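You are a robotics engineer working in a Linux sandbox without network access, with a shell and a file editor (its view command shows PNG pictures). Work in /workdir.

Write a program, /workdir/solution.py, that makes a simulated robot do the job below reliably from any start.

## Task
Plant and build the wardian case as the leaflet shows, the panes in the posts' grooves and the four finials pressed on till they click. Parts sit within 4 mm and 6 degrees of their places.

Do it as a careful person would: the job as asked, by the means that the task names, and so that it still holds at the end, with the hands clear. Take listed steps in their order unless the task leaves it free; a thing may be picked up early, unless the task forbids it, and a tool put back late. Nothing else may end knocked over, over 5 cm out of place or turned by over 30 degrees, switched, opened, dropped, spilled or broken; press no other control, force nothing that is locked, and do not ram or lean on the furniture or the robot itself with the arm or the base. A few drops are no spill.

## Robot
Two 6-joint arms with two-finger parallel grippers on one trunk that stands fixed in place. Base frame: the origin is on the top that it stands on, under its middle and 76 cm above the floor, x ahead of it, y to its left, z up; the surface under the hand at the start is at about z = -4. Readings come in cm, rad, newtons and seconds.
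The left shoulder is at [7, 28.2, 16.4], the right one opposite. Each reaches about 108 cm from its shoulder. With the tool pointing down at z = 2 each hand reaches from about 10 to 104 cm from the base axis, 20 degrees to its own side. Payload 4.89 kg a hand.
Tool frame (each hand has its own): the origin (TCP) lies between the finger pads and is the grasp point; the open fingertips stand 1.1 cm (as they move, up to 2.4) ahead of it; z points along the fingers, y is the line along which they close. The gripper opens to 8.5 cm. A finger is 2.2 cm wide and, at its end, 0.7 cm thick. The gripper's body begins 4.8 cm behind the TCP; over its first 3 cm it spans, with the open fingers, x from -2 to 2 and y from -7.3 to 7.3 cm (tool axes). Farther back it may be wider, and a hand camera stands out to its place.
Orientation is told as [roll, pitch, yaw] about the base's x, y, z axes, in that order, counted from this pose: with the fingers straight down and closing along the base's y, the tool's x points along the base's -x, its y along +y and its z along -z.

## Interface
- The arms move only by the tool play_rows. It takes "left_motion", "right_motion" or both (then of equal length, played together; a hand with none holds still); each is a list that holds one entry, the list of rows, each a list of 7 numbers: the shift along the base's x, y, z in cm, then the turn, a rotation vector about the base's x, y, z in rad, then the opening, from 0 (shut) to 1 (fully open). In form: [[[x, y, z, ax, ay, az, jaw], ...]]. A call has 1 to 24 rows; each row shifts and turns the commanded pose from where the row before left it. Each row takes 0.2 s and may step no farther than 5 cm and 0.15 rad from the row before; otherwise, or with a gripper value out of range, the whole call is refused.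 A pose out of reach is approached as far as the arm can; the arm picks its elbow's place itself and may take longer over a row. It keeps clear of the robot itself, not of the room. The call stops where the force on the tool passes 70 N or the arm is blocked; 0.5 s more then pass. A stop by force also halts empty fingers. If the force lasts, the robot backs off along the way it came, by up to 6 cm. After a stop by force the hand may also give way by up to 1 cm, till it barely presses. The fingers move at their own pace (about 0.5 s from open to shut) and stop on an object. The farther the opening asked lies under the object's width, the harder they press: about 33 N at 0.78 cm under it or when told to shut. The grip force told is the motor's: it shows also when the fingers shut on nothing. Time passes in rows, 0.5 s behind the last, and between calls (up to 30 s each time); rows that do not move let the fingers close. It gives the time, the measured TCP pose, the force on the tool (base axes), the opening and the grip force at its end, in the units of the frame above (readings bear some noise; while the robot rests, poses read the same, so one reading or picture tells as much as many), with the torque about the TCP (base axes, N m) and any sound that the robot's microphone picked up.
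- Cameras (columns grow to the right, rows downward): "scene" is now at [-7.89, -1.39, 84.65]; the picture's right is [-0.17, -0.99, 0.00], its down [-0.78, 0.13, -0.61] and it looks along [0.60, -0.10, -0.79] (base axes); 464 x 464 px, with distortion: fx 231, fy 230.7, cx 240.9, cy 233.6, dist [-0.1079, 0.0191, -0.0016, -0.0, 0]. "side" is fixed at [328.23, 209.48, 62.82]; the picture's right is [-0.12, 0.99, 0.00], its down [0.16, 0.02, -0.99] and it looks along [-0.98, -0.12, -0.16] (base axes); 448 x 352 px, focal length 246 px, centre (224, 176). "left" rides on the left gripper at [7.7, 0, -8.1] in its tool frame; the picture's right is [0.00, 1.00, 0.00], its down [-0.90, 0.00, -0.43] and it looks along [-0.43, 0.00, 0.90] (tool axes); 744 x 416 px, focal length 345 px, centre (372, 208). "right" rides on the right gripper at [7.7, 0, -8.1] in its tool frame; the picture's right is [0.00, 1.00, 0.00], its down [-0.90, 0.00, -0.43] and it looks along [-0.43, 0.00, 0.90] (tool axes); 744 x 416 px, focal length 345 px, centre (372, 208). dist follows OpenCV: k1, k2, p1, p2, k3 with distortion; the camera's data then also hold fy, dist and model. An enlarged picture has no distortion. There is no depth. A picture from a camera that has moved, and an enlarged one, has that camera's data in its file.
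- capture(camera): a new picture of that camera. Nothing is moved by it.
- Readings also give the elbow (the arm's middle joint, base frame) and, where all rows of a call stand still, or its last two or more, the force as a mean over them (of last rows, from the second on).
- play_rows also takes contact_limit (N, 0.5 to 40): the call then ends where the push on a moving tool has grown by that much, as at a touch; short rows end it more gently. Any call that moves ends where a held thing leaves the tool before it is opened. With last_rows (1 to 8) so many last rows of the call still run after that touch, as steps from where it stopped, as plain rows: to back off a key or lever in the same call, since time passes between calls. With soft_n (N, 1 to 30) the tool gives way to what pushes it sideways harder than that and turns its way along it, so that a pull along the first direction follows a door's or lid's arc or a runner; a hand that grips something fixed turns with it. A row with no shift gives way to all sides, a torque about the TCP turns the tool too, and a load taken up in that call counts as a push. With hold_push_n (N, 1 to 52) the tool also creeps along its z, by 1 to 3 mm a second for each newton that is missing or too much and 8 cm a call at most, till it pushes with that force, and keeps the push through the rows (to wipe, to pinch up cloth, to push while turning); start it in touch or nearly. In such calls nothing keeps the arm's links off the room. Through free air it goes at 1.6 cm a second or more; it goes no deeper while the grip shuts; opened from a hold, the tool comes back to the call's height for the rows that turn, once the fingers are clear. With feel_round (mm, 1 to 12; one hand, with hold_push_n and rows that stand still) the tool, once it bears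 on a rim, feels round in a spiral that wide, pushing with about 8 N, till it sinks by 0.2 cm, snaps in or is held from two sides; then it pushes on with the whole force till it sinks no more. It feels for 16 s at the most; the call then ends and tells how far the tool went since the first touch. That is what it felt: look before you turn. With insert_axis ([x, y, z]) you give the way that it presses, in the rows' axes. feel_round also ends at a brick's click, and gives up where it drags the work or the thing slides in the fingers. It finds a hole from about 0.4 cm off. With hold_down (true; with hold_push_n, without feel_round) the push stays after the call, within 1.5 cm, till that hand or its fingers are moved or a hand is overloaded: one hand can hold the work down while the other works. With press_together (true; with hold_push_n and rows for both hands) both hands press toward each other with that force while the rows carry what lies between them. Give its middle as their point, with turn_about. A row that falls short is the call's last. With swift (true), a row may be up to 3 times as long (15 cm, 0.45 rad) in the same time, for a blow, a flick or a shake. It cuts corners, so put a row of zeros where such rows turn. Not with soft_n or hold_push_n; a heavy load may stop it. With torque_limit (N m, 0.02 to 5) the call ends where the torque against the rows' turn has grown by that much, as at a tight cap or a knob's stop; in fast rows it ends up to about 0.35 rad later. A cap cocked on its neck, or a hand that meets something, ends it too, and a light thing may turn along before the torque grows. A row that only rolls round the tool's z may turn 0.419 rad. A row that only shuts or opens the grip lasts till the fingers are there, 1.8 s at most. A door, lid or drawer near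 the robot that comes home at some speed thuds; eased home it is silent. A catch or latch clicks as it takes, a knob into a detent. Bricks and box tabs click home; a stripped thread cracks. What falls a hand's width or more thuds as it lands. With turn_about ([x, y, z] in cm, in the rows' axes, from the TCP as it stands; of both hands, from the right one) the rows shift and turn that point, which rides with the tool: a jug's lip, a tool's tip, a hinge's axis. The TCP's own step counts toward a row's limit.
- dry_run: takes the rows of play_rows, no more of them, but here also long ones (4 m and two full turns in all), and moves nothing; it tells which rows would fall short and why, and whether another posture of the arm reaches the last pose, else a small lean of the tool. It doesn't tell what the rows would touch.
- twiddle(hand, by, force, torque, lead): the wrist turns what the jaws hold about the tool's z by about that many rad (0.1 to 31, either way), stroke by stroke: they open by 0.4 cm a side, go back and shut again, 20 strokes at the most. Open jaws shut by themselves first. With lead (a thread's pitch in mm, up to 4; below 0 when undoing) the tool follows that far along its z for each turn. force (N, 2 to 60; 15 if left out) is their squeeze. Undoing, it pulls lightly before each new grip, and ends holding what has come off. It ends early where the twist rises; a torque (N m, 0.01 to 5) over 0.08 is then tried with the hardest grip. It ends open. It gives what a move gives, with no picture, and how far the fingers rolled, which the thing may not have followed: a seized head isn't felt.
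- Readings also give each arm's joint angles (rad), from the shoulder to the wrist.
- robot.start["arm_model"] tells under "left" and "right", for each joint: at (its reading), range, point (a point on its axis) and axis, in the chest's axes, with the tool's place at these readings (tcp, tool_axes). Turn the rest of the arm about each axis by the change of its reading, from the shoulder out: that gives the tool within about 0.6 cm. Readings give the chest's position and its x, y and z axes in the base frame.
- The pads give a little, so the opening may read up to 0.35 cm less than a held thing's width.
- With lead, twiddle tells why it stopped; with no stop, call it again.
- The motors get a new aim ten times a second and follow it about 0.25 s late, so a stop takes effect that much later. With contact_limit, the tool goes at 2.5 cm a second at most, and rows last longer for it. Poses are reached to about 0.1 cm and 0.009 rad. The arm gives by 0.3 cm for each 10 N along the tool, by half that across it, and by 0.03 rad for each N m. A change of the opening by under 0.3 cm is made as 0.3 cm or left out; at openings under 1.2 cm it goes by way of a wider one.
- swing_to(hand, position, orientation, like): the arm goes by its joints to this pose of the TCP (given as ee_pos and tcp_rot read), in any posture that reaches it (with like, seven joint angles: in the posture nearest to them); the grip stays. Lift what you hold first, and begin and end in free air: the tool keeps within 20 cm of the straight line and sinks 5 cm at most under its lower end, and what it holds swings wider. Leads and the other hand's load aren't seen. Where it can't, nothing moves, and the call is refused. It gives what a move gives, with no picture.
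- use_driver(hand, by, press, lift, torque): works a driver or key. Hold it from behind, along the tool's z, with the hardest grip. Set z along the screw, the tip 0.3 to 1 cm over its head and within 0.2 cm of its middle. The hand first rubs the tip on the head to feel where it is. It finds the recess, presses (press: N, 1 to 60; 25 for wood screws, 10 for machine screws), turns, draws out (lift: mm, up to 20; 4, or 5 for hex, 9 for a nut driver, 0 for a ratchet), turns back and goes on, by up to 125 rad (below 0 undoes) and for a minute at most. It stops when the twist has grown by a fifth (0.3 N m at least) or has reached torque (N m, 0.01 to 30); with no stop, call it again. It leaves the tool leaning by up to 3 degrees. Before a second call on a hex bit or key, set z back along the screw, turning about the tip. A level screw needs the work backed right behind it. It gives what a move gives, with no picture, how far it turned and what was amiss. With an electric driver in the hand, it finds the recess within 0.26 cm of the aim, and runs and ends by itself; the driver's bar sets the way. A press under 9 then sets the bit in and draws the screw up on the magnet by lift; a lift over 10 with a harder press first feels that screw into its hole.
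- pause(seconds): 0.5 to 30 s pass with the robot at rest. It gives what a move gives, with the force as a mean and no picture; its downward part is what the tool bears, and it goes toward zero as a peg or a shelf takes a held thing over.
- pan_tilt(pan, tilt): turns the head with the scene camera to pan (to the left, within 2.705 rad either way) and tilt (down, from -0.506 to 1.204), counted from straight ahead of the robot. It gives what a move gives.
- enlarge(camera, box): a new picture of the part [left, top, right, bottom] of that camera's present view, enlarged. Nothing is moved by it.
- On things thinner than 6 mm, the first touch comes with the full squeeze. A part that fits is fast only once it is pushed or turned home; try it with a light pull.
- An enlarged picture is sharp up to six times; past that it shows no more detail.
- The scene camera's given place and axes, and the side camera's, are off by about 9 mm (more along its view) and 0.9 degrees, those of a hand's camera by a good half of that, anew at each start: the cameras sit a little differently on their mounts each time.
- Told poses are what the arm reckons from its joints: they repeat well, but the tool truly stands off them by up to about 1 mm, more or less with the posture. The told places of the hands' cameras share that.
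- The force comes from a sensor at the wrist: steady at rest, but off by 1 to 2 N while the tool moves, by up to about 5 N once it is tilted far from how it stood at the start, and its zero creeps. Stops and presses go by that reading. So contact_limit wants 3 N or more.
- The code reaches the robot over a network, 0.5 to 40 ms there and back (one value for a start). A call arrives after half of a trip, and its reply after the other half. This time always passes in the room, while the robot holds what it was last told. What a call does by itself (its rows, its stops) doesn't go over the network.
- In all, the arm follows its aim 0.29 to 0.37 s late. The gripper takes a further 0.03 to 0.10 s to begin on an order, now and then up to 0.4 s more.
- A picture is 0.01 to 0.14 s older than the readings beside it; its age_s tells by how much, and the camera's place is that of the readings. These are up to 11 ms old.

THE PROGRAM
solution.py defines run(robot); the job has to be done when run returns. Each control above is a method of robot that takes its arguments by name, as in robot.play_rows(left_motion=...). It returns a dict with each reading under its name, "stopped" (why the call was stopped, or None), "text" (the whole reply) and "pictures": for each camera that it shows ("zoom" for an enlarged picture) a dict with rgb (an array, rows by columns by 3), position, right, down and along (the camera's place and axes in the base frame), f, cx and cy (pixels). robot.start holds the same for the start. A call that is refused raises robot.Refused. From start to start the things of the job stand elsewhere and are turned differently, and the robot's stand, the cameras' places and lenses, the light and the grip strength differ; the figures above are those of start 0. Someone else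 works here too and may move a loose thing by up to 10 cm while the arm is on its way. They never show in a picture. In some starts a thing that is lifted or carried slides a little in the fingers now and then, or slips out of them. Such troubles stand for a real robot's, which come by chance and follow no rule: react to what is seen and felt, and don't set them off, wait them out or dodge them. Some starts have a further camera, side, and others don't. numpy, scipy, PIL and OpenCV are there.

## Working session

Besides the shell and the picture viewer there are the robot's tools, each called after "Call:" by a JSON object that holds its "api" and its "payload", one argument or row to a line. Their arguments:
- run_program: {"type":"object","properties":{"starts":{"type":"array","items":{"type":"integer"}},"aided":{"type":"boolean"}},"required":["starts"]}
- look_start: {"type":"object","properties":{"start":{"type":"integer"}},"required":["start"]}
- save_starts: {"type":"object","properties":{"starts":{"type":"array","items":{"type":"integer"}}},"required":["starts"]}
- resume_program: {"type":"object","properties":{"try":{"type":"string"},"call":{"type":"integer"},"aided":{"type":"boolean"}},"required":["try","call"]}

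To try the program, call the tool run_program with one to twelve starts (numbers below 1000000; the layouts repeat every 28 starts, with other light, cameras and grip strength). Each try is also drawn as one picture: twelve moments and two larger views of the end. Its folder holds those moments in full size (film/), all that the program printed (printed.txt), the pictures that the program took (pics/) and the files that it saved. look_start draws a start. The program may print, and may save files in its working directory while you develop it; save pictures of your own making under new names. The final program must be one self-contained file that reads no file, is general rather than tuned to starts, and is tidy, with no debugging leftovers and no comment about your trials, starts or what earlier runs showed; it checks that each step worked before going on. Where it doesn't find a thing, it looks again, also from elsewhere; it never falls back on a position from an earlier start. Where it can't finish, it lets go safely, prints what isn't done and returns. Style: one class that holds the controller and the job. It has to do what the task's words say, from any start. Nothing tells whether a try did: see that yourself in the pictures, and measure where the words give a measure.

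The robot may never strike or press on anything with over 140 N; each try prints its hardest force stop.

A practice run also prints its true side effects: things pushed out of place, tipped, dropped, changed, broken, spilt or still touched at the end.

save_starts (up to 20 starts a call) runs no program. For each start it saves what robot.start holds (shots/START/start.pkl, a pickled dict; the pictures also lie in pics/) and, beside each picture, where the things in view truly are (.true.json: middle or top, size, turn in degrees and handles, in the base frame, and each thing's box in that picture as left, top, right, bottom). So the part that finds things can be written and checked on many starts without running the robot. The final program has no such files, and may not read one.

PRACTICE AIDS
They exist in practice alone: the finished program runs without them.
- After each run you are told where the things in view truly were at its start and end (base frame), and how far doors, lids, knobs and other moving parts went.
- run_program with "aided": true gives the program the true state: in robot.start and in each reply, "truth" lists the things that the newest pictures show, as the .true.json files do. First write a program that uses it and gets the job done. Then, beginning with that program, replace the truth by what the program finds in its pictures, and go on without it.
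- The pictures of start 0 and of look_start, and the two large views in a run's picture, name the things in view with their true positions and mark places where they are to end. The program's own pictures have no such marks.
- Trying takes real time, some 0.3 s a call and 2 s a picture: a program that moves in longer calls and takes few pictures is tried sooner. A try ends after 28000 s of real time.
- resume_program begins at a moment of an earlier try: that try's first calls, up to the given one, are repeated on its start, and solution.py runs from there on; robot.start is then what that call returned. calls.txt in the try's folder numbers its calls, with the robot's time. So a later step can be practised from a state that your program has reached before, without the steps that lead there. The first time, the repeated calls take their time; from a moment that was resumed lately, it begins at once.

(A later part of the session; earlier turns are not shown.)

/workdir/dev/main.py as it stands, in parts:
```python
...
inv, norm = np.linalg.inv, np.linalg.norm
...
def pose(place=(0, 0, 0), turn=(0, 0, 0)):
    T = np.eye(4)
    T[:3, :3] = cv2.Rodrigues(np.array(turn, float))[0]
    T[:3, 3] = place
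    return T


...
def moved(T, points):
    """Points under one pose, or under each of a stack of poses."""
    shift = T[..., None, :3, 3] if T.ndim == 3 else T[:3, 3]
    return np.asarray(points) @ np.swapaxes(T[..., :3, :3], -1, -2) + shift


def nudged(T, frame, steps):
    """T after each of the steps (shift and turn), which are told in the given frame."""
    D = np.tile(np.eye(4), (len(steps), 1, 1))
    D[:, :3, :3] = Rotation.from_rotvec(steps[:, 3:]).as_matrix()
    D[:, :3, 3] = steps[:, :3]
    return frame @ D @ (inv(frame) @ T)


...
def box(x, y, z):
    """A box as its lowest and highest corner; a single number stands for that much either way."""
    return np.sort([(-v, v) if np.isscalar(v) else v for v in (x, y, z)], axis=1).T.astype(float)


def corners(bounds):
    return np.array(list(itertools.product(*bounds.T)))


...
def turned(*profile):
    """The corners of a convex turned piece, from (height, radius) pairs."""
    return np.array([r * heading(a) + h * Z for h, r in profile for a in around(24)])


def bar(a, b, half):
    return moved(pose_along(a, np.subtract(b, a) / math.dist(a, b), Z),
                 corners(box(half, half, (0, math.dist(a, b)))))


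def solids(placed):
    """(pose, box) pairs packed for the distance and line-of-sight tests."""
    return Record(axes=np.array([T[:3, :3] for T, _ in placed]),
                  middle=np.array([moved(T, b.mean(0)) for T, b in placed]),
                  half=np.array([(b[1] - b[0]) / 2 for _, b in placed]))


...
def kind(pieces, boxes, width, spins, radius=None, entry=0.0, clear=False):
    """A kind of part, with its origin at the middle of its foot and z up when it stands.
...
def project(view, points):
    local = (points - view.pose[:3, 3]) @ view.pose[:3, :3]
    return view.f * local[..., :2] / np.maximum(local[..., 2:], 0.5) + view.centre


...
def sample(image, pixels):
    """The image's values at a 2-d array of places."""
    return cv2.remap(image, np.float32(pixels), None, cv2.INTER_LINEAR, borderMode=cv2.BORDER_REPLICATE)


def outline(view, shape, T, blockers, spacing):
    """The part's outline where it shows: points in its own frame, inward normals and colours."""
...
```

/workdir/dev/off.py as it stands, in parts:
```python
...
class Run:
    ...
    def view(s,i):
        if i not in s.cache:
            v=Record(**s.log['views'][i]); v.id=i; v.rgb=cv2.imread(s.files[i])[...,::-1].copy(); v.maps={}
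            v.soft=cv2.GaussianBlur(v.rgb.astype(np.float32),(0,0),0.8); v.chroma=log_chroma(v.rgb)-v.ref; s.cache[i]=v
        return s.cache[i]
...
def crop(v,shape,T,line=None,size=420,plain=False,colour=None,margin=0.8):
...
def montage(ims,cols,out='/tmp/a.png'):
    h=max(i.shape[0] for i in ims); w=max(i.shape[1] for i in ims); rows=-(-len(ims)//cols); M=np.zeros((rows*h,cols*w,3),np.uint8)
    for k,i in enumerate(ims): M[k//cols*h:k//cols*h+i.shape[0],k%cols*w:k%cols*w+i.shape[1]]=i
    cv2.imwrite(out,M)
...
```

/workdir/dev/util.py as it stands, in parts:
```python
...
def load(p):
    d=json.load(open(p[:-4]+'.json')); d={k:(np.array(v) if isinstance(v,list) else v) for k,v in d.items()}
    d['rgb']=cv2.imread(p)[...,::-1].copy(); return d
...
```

Call:
{"api": "run_program", "payload": {
  "starts": [3],
  "aided": true
}}

```text
start 3: the program ran to its end; ended at 186 s after 84 calls; force stops 0; side effects: none; picture: runs/015_start3/film.png
truly, at the start (base frame, cm): potted nerve plant middle [38.2, -11.5, 0.2], turned -99.0 degrees; potted fern middle [49.7, 1.5, 0.6], turned 80.0 degrees; potted peperomia middle [19.3, 8.5, -0.9], turned -153.0 degrees; corner post middle [97.0, 9.0, 3.1], turned 180.0 degrees; corner post middle [90.8, 9.0, 3.1], turned 180.0 degrees; corner post middle [84.6, 9.0, 3.1], turned 180.0 degrees; corner post middle [78.4, 9.0, 3.1], turned 180.0 degrees; long glass pane middle [94.3, 0.7, 1.4], turned 180.0 degrees; short glass pane middle [80.3, -7.3, 1.4], turned 180.0 degrees; short glass pane middle [80.3, 0.7, 1.4], turned 180.0 degrees; top frame middle [62.5, -12.6, -1.2], turned 180.0 degrees; glazed roof middle [40.2, -1.1, 0.4], turned -109.0 degrees; brass finial middle [52.8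, -14.1, -2.0], turned 110.0 degrees; brass finial middle [51.6, 12.4, -2.0], turned 63.0 degrees; brass finial middle [54.8, 15.8, -3.2], turned -124.0 degrees; brass finial middle [36.9, 15.7, -3.3], turned 50.0 degrees
truly, at the end (base frame, cm): potted nerve plant middle [38.2, -11.5, 0.2], turned -99.0 degrees; potted fern middle [49.7, 1.5, 0.6], turned 80.0 degrees; potted peperomia middle [19.3, 8.5, -0.9], turned -153.0 degrees; corner post middle [97.0, 9.0, 3.1], turned 180.0 degrees; corner post middle [90.8, 9.0, 3.1], turned 180.0 degrees; corner post middle [84.6, 9.0, 3.1], turned 180.0 degrees; corner post middle [77.7, 9.0, 3.1], turned 180.0 degrees; long glass pane middle [94.3, 0.7, 1.4], turned 180.0 degrees; short glass pane middle [80.3, -7.3, 1.4], turned 180.0 degrees; short glass pane middle [80.3, 0.7, 1.4], turned 180.0 degrees; top frame middle [62.5, -12.6, -1.2], turned 180.0 degrees; glazed roof middle [40.2, -1.1, 0.4], turned -109.0 degrees; brass finial middle [52.7, -14.1, -2.1], turned 150.0 degrees; brass finial middle [51.8, 12.3, -2.1], turned -13.0 degrees; brass finial middle [54.8, 15.8, -3.2], turned -124.0 degrees; case plinth middle [62.5, 3.2, -1.6], turned 180.0 degrees
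```

```bash
cd /workdir && grep -v "fit#" runs/015_start3/log.txt | cut -c1-400; python3 - <<'E'
import pickle
l=pickle.load(open('/workdir/runs/015_start3/log.pkl','rb'))
prev={}
for i,v in enumerate(l['views']):
    s=[(t['name'][-6:],t['centre'],t['yaw']) for t in v['truth'] if ('post' in t['name'] and t['centre'][0]<80) or ('finial' in t['name'] and 50<t['centre'][0]<54)]
    if s: print(i,s)
E
python3 dev/off.py 015_start3 3 600 - v11 v12 v13 v14 v15 v16
```

```text
   5.3 find_kit call 1
   9.6 calibrate call 4
  41.1 kit [62.56  3.23 -0.39] yaw 0.09 {'left': (array([-0.17,  0.05, -0.74]), array([-0.18,  0.16,  0.44])), 'scene': (array([-0.35,  0.06, -1.96]), array([ 0.08, -0.85,  0.61]))} {'left': array([0.19, 0.33, 0.  ], dtype=float32), 'scene': array([0.15, 0.31, 0.  ], dtype=float32)}
  41.1 survey call 23
  57.5 parts [('roof', [40.3, -1.1, 1.5]), ('green pot', [49.8, 1.5, -0.8]), ('finial', [54.7, 15.6, -3.2]), ('finial', [36.7, 15.9, -3.2]), ('finial', [53.0, -13.9, -2.1]), ('finial', [51.8, 12.7, -2.0])] lacking {'red pot': 1, 'yellow pot': 1, 'post': 4}
  89.8 view 17 [40.2 -1.1  0.4] (0, 2, 24)
  92.4 view 18 [40.2 -1.1  0.4] (0, 20, 13)
  97.6 view 19 [40.2 -1.1  0.4] (-20, 2, 14)
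 101.2 view 20 [ 38.2 -11.5   0.2] (0, 2, 24)
 104.5 view 21 [ 38.2 -11.5   0.2] (0, 20, 13)
 109.3 view 22 [ 38.2 -11.5   0.2] (-20, 2, 14)
 113.9 view 23 [49.7  1.5  0.6] (0, 2, 24)
 116.4 view 24 [49.7  1.5  0.6] (0, 20, 13)
 121.4 view 25 [49.7  1.5  0.6] (-20, 2, 14)
 126.4 view 26 [19.3  8.5 -0.9] (0, 2, 24)
 126.4 a pose is out of reach
 130.9 view 27 [19.3  8.5 -0.9] (-20, 2, 14)
 130.9 EV 58 None {'left hand out of reach, approached as far as the arm can': 'row 19 (row 19: the arm would meet the other arm; short by 0.3 cm and 0.017 rad)'} [43.22, -16.41, 15.64] F [0.0, 0.5, 1.1] w 8.52
 135.6 the arm fell short of its pose
 138.3 view 28 [ 52.8 -14.1  -2. ] (0, 20, 13)
 142.9 view 29 [ 52.8 -14.1  -2. ] (-20, 2, 14)
 147.7 view 30 [78.45  9.06  2.61] (0, 2, 24)
 150.2 view 31 [78.45  9.06  2.61] (0, 20, 13)
 154.7 view 32 [78.45  9.06  2.61] (-20, 2, 14)
 154.7 a pose is out of reach
 158.9 view 33 [80.36  0.76  0.61] (0, 20, 13)
 163.3 view 34 [80.36  0.76  0.61] (-20, 2, 14)
 166.8 view 35 [ 62.58 -12.57  -1.39] (0, 2, 24)
 169.8 view 36 [ 62.58 -12.57  -1.39] (0, 20, 13)
 174.3 view 37 [ 62.58 -12.57  -1.39] (-20, 2, 14)
 178.7 view 38 [69.55  8.24 -1.39] (0, 2, 24)
 181.2 view 39 [69.55  8.24 -1.39] (0, 20, 13)
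 185.8 view 40 [69.55  8.24 -1.39] (-20, 2, 14)
 185.8 cpu 42.665475359000006
0 [('r post', [78.4, 9.0, 3.1], 180.0), ('finial', [52.8, -14.1, -2.0], 110.0), ('finial', [51.6, 12.4, -2.0], 63.0)]
1 [('r post', [78.4, 9.0, 3.1], 180.0), ('finial', [52.8, -14.1, -2.0], 110.0), ('finial', [51.6, 12.4, -2.0], 63.0)]
2 [('r post', [78.4, 9.0, 3.1], 180.0), ('finial', [52.8, -14.1, -2.0], 110.0), ('finial', [51.6, 12.4, -2.0], 63.0)]
3 [('r post', [78.4, 9.0, 3.1], 180.0), ('finial', [52.8, -14.1, -2.0], 110.0), ('finial', [51.6, 12.4, -2.0], 63.0)]
4 [('r post', [78.4, 9.0, 3.1], 180.0), ('finial', [52.8, -14.1, -2.0], 110.0), ('finial', [51.6, 12.4, -2.0], 63.0)]
5 [('r post', [78.4, 9.0, 3.1], 180.0), ('finial', [52.8, -14.1, -2.0], 110.0), ('finial', [51.6, 12.4, -2.0], 63.0)]
6 [('r post', [78.4, 9.0, 3.1], 180.0), ('finial', [52.8, -14.1, -2.0], 110.0), ('finial', [51.6, 12.4, -2.0], 63.0)]
7 [('r post', [78.4, 9.0, 3.1], 180.0), ('finial', [52.8, -14.1, -2.0], 110.0), ('finial', [51.6, 12.4, -2.0], 63.0)]
8 [('r post', [78.4, 9.0, 3.1], 180.0), ('finial', [52.8, -14.1, -2.0], 110.0), ('finial', [51.6, 12.4, -2.0], 63.0)]
9 [('r post', [78.4, 9.0, 3.1], 180.0), ('finial', [52.8, -14.1, -2.0], 110.0), ('finial', [51.6, 12.4, -2.0], 63.0)]
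10 [('r post', [78.4, 9.0, 3.1], 180.0), ('finial', [52.8, -14.1, -2.0], 110.0), ('finial', [51.6, 12.4, -2.0], 63.0)]
11 [('r post', [78.4, 9.0, 3.1], 180.0), ('finial', [52.8, -14.1, -2.0], 110.0), ('finial', [51.6, 12.4, -2.0], 63.0)]
12 [('r post', [78.4, 9.0, 3.1], 180.0), ('finial', [52.8, -14.1, -2.0], 110.0), ('finial', [51.6, 12.4, -2.0], 63.0)]
13 [('r post', [78.4, 9.0, 3.1], 180.0), ('finial', [52.8, -14.1, -2.0], 110.0), ('finial', [51.6, 12.4, -2.0], 63.0)]
14 [('r post', [78.4, 9.0, 3.1], 180.0), ('finial', [52.8, -14.1, -2.0], 110.0), ('finial', [51.6, 12.4, -2.0], 63.0)]
15 [('r post', [78.4, 9.0, 3.1], 180.0), ('finial', [52.8, -14.1, -2.0], 110.0), ('finial', [51.6, 12.4, -2.0], 63.0)]
16 [('r post', [78.4, 9.0, 3.1], 180.0), ('finial', [52.8, -14.1, -2.0], 110.0), ('finial', [51.6, 12.4, -2.0], 63.0)]
17 [('r post', [78.4, 9.0, 3.1], 180.0), ('finial', [52.8, -14.1, -2.0], 110.0), ('finial', [51.6, 12.4, -2.0], 63.0)]
18 [('r post', [78.4, 9.0, 3.1], 180.0), ('finial', [52.8, -14.1, -2.0], 110.0), ('finial', [51.6, 12.4, -2.0], 63.0)]
19 [('r post', [78.4, 9.0, 3.1], 180.0), ('finial', [52.8, -14.1, -2.0], 110.0), ('finial', [51.6, 12.4, -2.0], 63.0)]
20 [('r post', [78.4, 9.0, 3.1], 180.0), ('finial', [52.8, -14.1, -2.0], 110.0), ('finial', [51.6, 12.4, -2.0], 63.0)]
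21 [('r post', [78.4, 9.0, 3.1], 180.0), ('finial', [52.8, -14.1, -2.0], 110.0), ('finial', [51.6, 12.4, -2.0], 63.0)]
22 [('r post', [78.4, 9.0, 3.1], 180.0), ('finial', [52.8, -14.1, -2.0], 110.0), ('finial', [51.6, 12.4, -2.0], 63.0)]
23 [('r post', [78.4, 9.0, 3.1], 180.0), ('finial', [52.8, -14.1, -2.0], 110.0), ('finial', [51.6, 12.4, -2.0], 63.0)]
24 [('r post', [78.4, 9.0, 3.1], 180.0), ('finial', [52.8, -14.1, -2.0], 110.0), ('finial', [51.6, 12.4, -2.0], 63.0)]
25 [('r post', [78.4, 9.0, 3.1], 180.0), ('finial', [52.8, -14.1, -2.0], 110.0), ('finial', [51.6, 12.4, -2.0], 63.0)]
26 [('r post', [78.4, 9.0, 3.1], 180.0), ('finial', [52.8, -14.1, -2.0], 110.0), ('finial', [51.6, 12.4, -2.0], 63.0)]
27 [('r post', [78.4, 9.0, 3.1], 180.0), ('finial', [52.8, -14.1, -2.0], 110.0), ('finial', [51.6, 12.4, -2.0], 63.0)]
28 [('r post', [78.4, 9.0, 3.1], 180.0), ('finial', [52.8, -14.1, -2.0], 110.0), ('finial', [51.6, 12.4, -2.0], 63.0)]
29 [('r post', [78.4, 9.0, 3.1], 180.0), ('finial', [52.8, -14.1, -2.0], 110.0), ('finial', [51.6, 12.4, -2.0], 63.0)]
30 [('r post', [78.4, 9.0, 3.1], 180.0), ('finial', [52.8, -14.1, -2.0], 110.0), ('finial', [51.6, 12.4, -2.0], 63.0)]
31 [('r post', [78.4, 9.0, 3.1], 180.0), ('finial', [52.8, -14.1, -2.0], 110.0), ('finial', [51.6, 12.4, -2.0], 63.0)]
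32 [('r post', [78.4, 9.0, 3.1], 180.0), ('finial', [52.8, -14.1, -2.0], 110.0), ('finial', [51.6, 12.4, -2.0], 63.0)]
33 [('r post', [78.4, 9.0, 3.1], 180.0), ('finial', [52.8, -14.1, -2.0], 110.0), ('finial', [51.6, 12.4, -2.0], 63.0)]
34 [('r post', [77.7, 9.0, 3.1], 180.0), ('finial', [52.7, -14.1, -2.1], 150.0), ('finial', [51.8, 12.3, -2.1], -13.0)]
35 [('r post', [77.7, 9.0, 3.1], 180.0), ('finial', [52.7, -14.1, -2.1], 150.0), ('finial', [51.8, 12.3, -2.1], -13.0)]
36 [('r post', [77.7, 9.0, 3.1], 180.0), ('finial', [52.7, -14.1, -2.1], 150.0), ('finial', [51.8, 12.3, -2.1], -13.0)]
37 [('r post', [77.7, 9.0, 3.1], 180.0), ('finial', [52.7, -14.1, -2.1], 150.0), ('finial', [51.8, 12.3, -2.1], -13.0)]
38 [('r post', [77.7, 9.0, 3.1], 180.0), ('finial', [52.7, -14.1, -2.1], 150.0), ('finial', [51.8, 12.3, -2.1], -13.0)]
39 [('r post', [77.7, 9.0, 3.1], 180.0), ('finial', [52.7, -14.1, -2.1], 150.0), ('finial', [51.8, 12.3, -2.1], -13.0)]
40 [('r post', [77.7, 9.0, 3.1], 180.0), ('finial', [52.7, -14.1, -2.1], 150.0), ('finial', [51.8, 12.3, -2.1], -13.0)]
```

View /tmp/a.png

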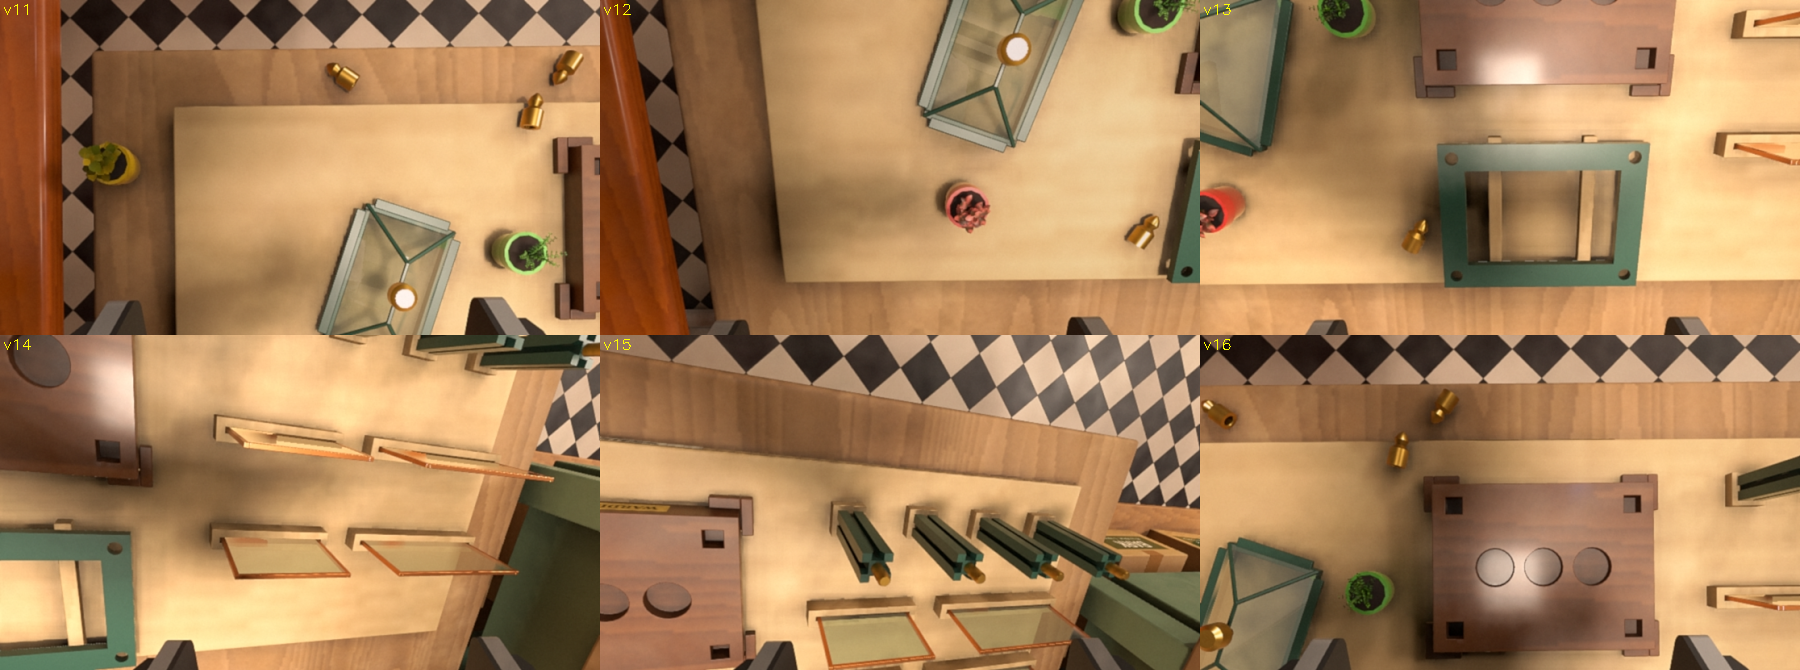

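```bash
cd /workdir && grep "fit#" runs/015_start3/log.txt | grep -E "post|pane|pot" | cut -c8-130 | head -16;  python3 dev/off.py 015_start3 4 420 c 10 12
```

```text
 fit#10 post sup 0.26 [116] [78.48  9.01  3.04] yaw 0.4 tilt 0.2 err [ 0.08  0.01 -0.06] tyaw 180.0 tilt 0 0.0s
 fit#11 post sup 0.21 [125] [84.68  9.05  3.05] yaw -0.2 tilt 0.1 err [ 0.08  0.05 -0.05] tyaw 180.0 tilt 0 0.0s
 fit#12 post sup 0.39 [143] [90.76  9.    3.06] yaw -15.8 tilt 0.3 err [-0.04  0.   -0.04] tyaw 180.0 tilt 0 0.0s
 fit#13 post sup 0.40 [185, 108] [96.1   9.39  3.13] yaw -13.3 tilt 0.1 err [-0.9   0.39  0.03] tyaw 180.0 tilt 0 0.1s
 fit#14 long pane sup 0.79 [356] [94.4  -7.28  1.43] yaw 0.2 tilt 0.4 err [0.1  0.02 0.03] tyaw 180.0 tilt 0 0.0s
 fit#15 long pane sup 0.72 [321, 356] [94.47  0.74  1.39] yaw 0.2 tilt 0.2 err [ 0.17  0.04 -0.01] tyaw 180.0 tilt 0 0.1s
 fit#16 short pane sup 0.88 [262] [80.35 -7.29  1.42] yaw 0.2 tilt 0.1 err [0.05 0.01 0.02] tyaw 180.0 tilt 0 0.0s
 fit#17 short pane sup 0.72 [219, 272, 95] [80.39  0.74  1.46] yaw 0.1 tilt 0.2 err [0.09 0.04 0.06] tyaw 180.0 tilt 0 0.1s
 fit#32 red pot sup 0.00 [] [12.76 18.32 -0.99] yaw 0.0 tilt 0.0 err [-25.44  29.82  -1.19] tyaw -99.0 tilt 0 0.0s
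 fit#33 red pot sup 0.00 [] [13.65  2.93 -0.99] yaw 0.0 tilt 0.0 err [-24.55  14.43  -1.19] tyaw -99.0 tilt 0 0.0s
 fit#34 red pot sup 0.40 [119, 98] [ 38.2  -11.53   0.3 ] yaw 29.6 tilt 0.7 err [ 0.   -0.03  0.1 ] tyaw -99.0 tilt 0 0.3s
 fit#35 red pot sup 0.00 [] [13.61  0.14 -0.99] yaw 0.0 tilt 0.0 err [-24.59  11.64  -1.19] tyaw -99.0 tilt 0 0.0s
 fit#36 green pot sup 0.60 [125, 136, 84] [49.76  1.5   0.58] yaw 8.6 tilt 0.2 err [ 0.06  0.   -0.02] tyaw 80.0 tilt 0 0.5
 fit#37 green pot sup 0.59 [124, 136, 82] [49.76  1.5   0.58] yaw -1.7 tilt 0.2 err [ 0.06  0.   -0.02] tyaw 80.0 tilt 0 0.
 fit#38 yellow pot sup 0.45 [132] [18.96  8.5  -0.88] yaw -1.5 tilt 0.2 err [-0.34  0.    0.02] tyaw -153.0 tilt 0 0.2s
 fit#39 post sup 0.25 [251] [111.41 -14.42  -3.05] yaw 89.9 tilt 90.0 err [ 14.41 -23.42  -6.15] tyaw 180.0 tilt 0 0.3s
```

View /tmp/a.png

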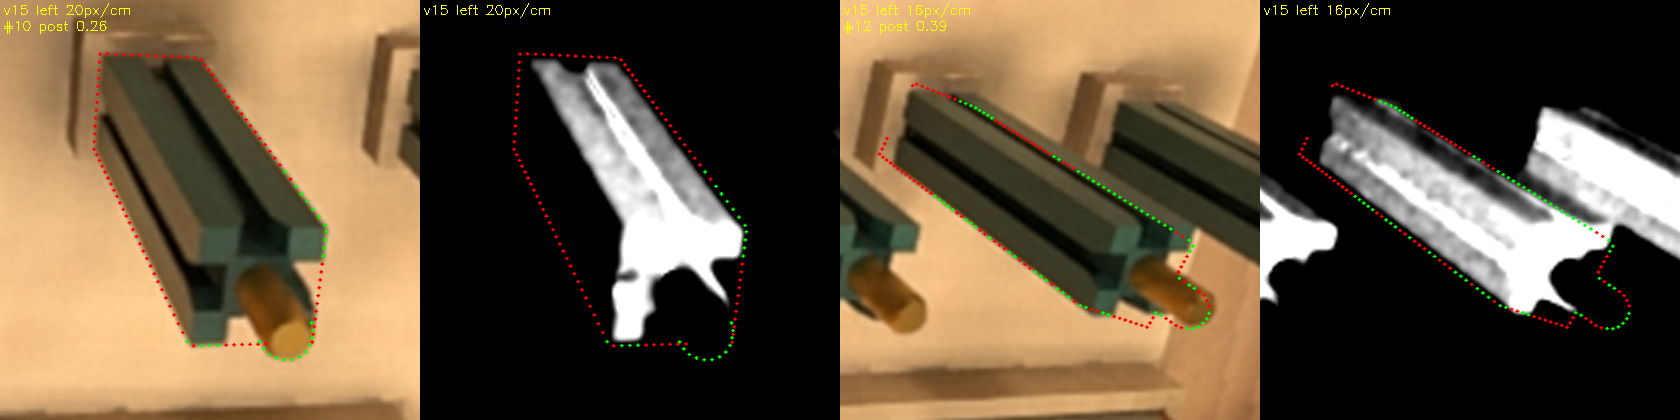

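```bash
cd /workdir && python3 dev/off.py 015_start3 3 640 - v17 v18 v19 v20 v21 v22 v24 v28 v29 v31 v33 v36
```

```text
(no output)
```

View /tmp/a.png

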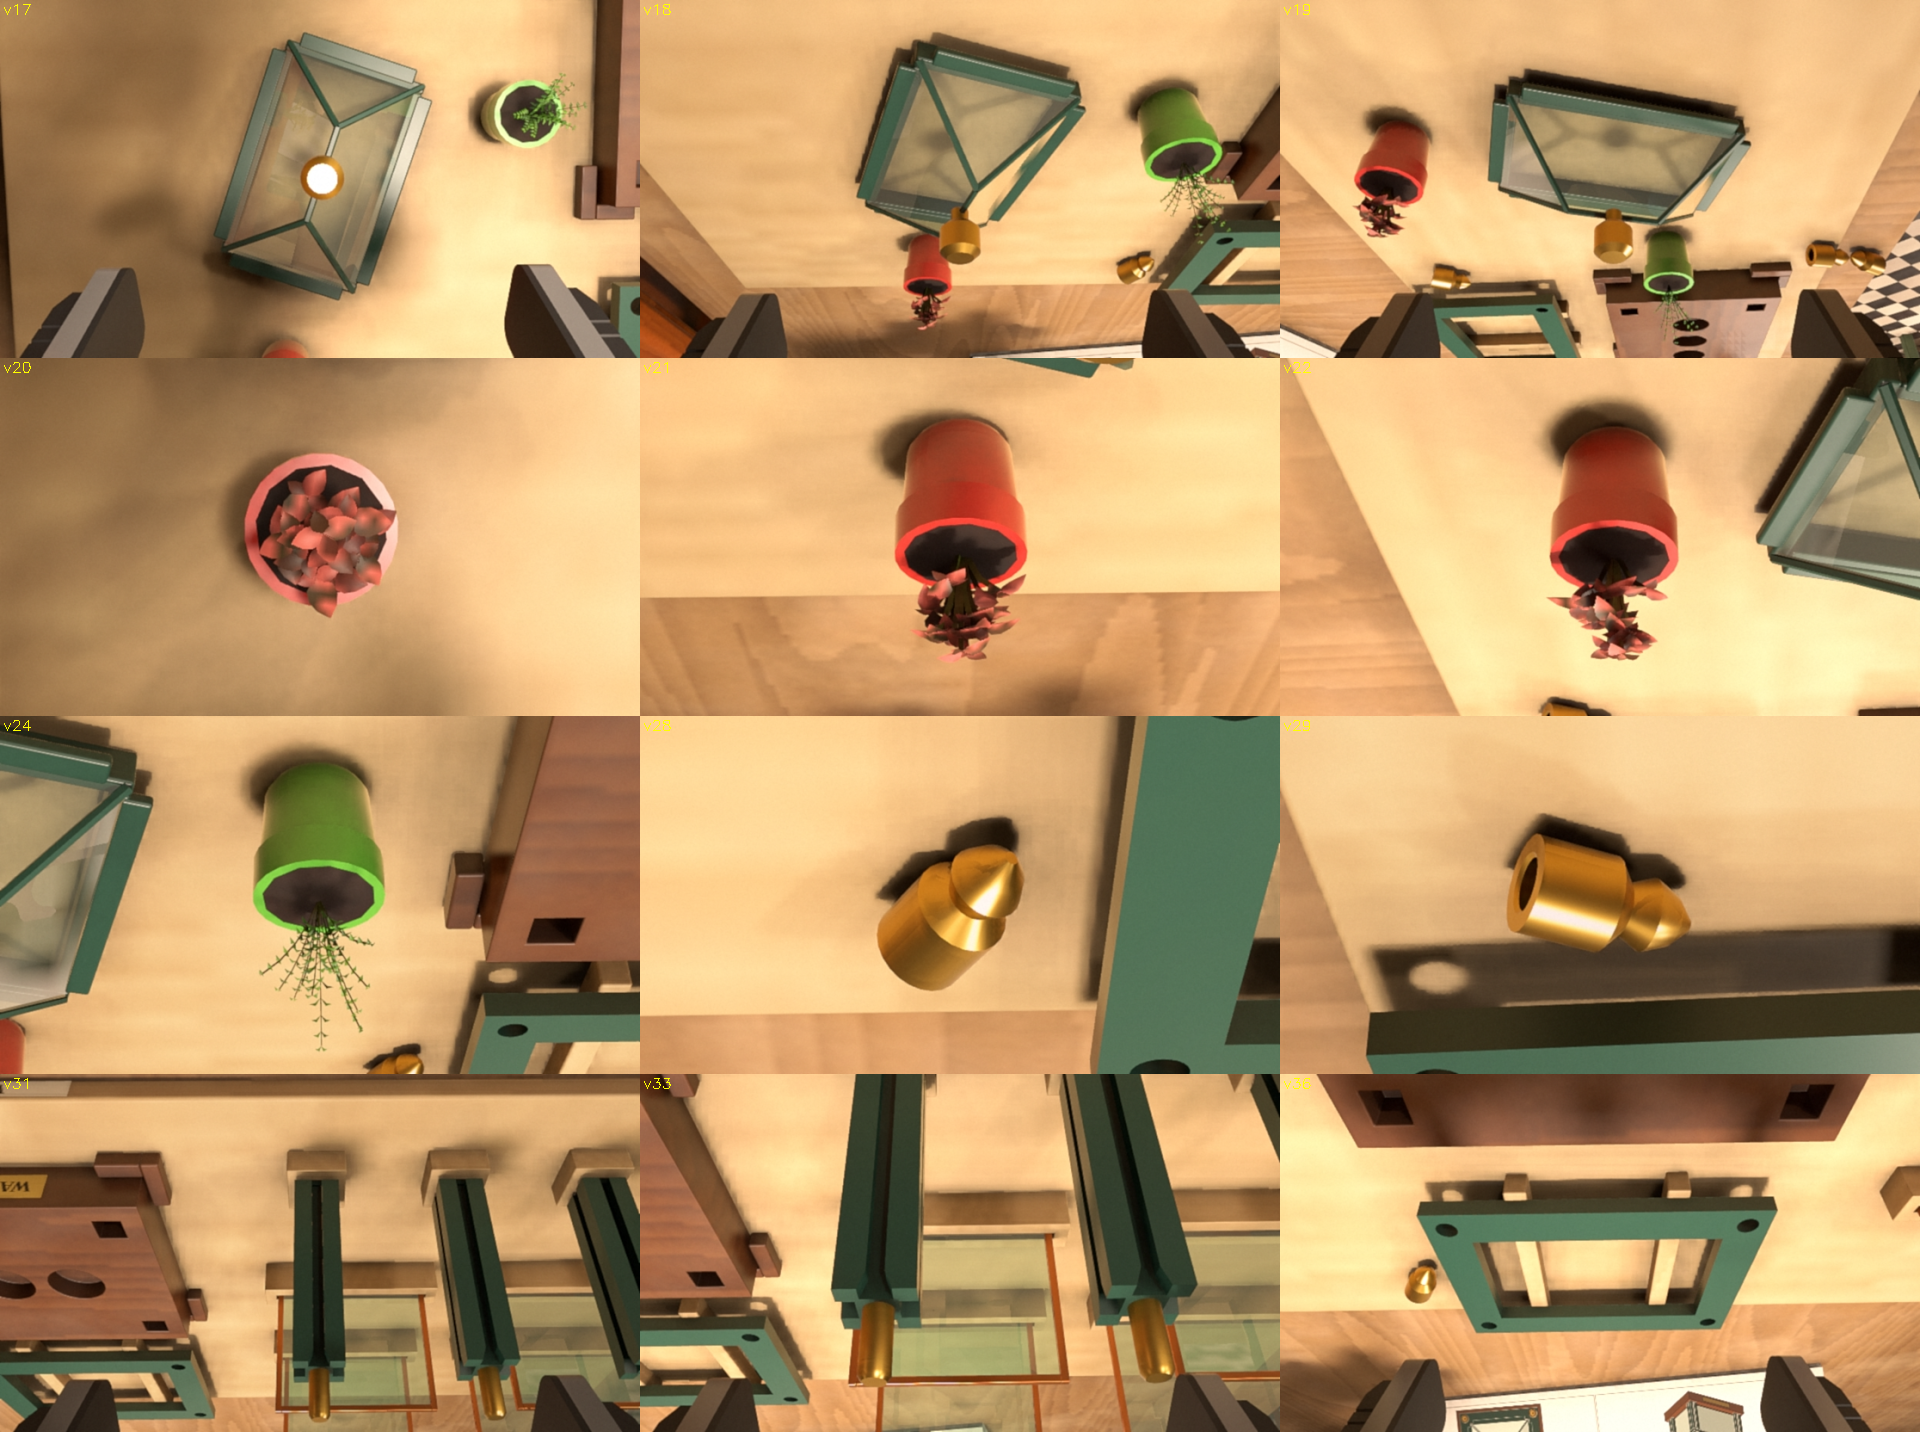

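```bash
cd /workdir && cat > dev/dims.py <<'E'
from off import *
from scipy.optimize import minimize
R=Run('015_start3')
def score(shape,T,views,fixed=None):
    s=0;n=0
    for v in views:
        if not hasattr(v,'lg'): v.lg=cv2.GaussianBlur(np.log(v.rgb.astype(np.float32)+20),(0,0),1.0); v.bl=solids(v.hand)
        k=outline(v,shape,T,v.bl,0.1); p=project(v,moved(T,k.points))[None]
        d=norm(sample(v.lg,p+k.normals*1.0)-sample(v.lg,p-k.normals*1.0),axis=2)
        s+=np.sqrt(d).sum(); n+=d.size
    return s/n
def opt(make,P,T,views,free=(0,1,5),rounds=4,w=0.25):
    P=dict(P); st=np.zeros(6); F=pose(T[:3,3])
    for r in range(rounds):
        for i in free:
            c=np.linspace(-1,1,11)*(w if i<3 else w/6)*0.6**r; sh=make(**P); sc=[]
            for d in c:
                s=st.copy(); s[i]+=d; sc.append(score(sh,nudged(T,F,s[None])[0],views))
            st[i]+=c[np.argmax(sc)]
        T1=nudged(T,F,st[None])[0]
        for k in P:
            c=P[k]+np.linspace(-1,1,11)*w*0.6**r
            P[k]=c[np.argmax([score(make(**{**P,k:x}),T1,views) for x in c])]
    print({k:round(float(x),2) for k,x in P.items()},st,round(score(make(**P),T1,views),3))
    sh=make(**P); ims=[]
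    for v in views:
        k=outline(v,sh,T1,v.bl,0.12); k.edges=project(v,moved(T1,k.points)); k.worth=np.ones(len(k.points)); ims.append(crop(v,sh,T1,k,600,margin=0.3))
    return ims
def mk(p): return kind(p,[np.array([np.vstack([q for q,_ in p]).min(0),np.vstack([q for q,_ in p]).max(0)])],1,2)
def roofm(lx=5.0,lo=4.2,sx=6.2,sy=3.0,z0=0.7,z1=1.0,ix=5.4,iy=3.4,kx=5.5,ky=3.5,hx=5.5,hy=3.5,hz=1.1,rx=2.0,rz=4.3,hw=0.1,k0=4.6,k1=4.9,k2=6.1,k3=6.4,kr=0.9,kt=0.65,ti=0.3):
    teal=[bar((-rx,0,rz),(rx,0,rz),hw)]
    for s in (1,-1):
        teal+=[corners(box(lx,(s*iy,s*lo),(z0,z1))),corners(box((s*ix,s*sx),sy,(z0,z1))),corners(box(kx,(s*(ky-ti),s*ky),(0,z1))),corners(box((s*(kx-ti),s*kx),ky,(0,z1)))]
        teal+=[bar((s*hx,t*hy,hz),(s*rx,0,rz),hw) for t in (1,-1)]
    return mk([(p,'teal') for p in teal]+[(turned((k0,0.5),(k1,kr),(k2,kr),(k3,kt)),'brass')])
def potm(r0=1.25,r1=1.45,z1=2.3,r2=1.54,z2=3.4): return mk([(turned((0,r0),(z1,r1)),'red'),(turned((z1,r2),(z2,r2)),'red')])
def finm(r=.75,h1=1.3,h2=1.6,r2=.42,h3=2.0,r3=.56,h4=2.35,r4=.42,h5=2.7): return mk([(turned((0,r),(h1,r),(h2,r2)),'brass'),(turned((h2,r2),(h3,r3),(h4,r4),(h5,.1)),'brass')])
import inspect
D=lambda f:{k:p.default for k,p in inspect.signature(f).parameters.items()}
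V=lambda *a:[R.view(i) for i in a]
if __name__=='__main__':
    ims=opt(roofm,D(roofm),pose((40.26,-1.07,-2.79),Z*math.radians(-109)),V(17,18,19))
    ims+=opt(potm,D(potm),pose((38.26,-11.5,-2.79)),V(20,21,22),(0,1))
    opt(potm,D(potm),pose((49.76,1.5,-2.79)),V(23,24,25),(0,1))
    f=[f for f in R.fits if f['name']=='finial' and abs(f['pose'][1,3]+14.5)<2 and f['support']>.4][0]
    opt(finm,D(finm),f['pose'],V(28,29),(0,1,2,5),w=0.12)
    montage(ims,3)
E
cd dev && time python3 dims.py
```

```text
{'lx': 4.95, 'lo': 4.2, 'sx': 6.2, 'sy': 3.0, 'z0': 0.72, 'z1': 1.02, 'ix': 5.67, 'iy': 3.66, 'kx': 5.6, 'ky': 3.56, 'hx': 5.45, 'hy': 3.43, 'hz': 1.13, 'rx': 2.18, 'rz': 4.22, 'hw': -0.1, 'k0': 4.71, 'k1': 5.06, 'k2': 6.13, 'k3': 6.4, 'kr': 0.89, 'kt': 0.64, 'ti': 0.44} [ 0.   -0.02  0.    0.    0.    0.  ] 0.617
{'r0': 1.23, 'r1': 1.43, 'z1': 2.25, 'r2': 1.55, 'z2': 3.26} [0.   0.04 0.   0.   0.   0.  ] 0.517
{'r0': 1.14, 'r1': 1.31, 'z1': 2.23, 'r2': 1.3, 'z2': 3.2} [0.   0.02 0.   0.   0.   0.  ] 0.61
{'r': 0.76, 'h1': 1.38, 'h2': 1.7, 'r2': 0.41, 'h3': 2.05, 'r3': 0.57, 'h4': 2.39, 'r4': 0.41, 'h5': 2.76} [ 0.02 -0.04  0.02  0.    0.    0.02] 0.645
real	0m29.270s
user	0m29.408s
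sys	0m0.084s
```

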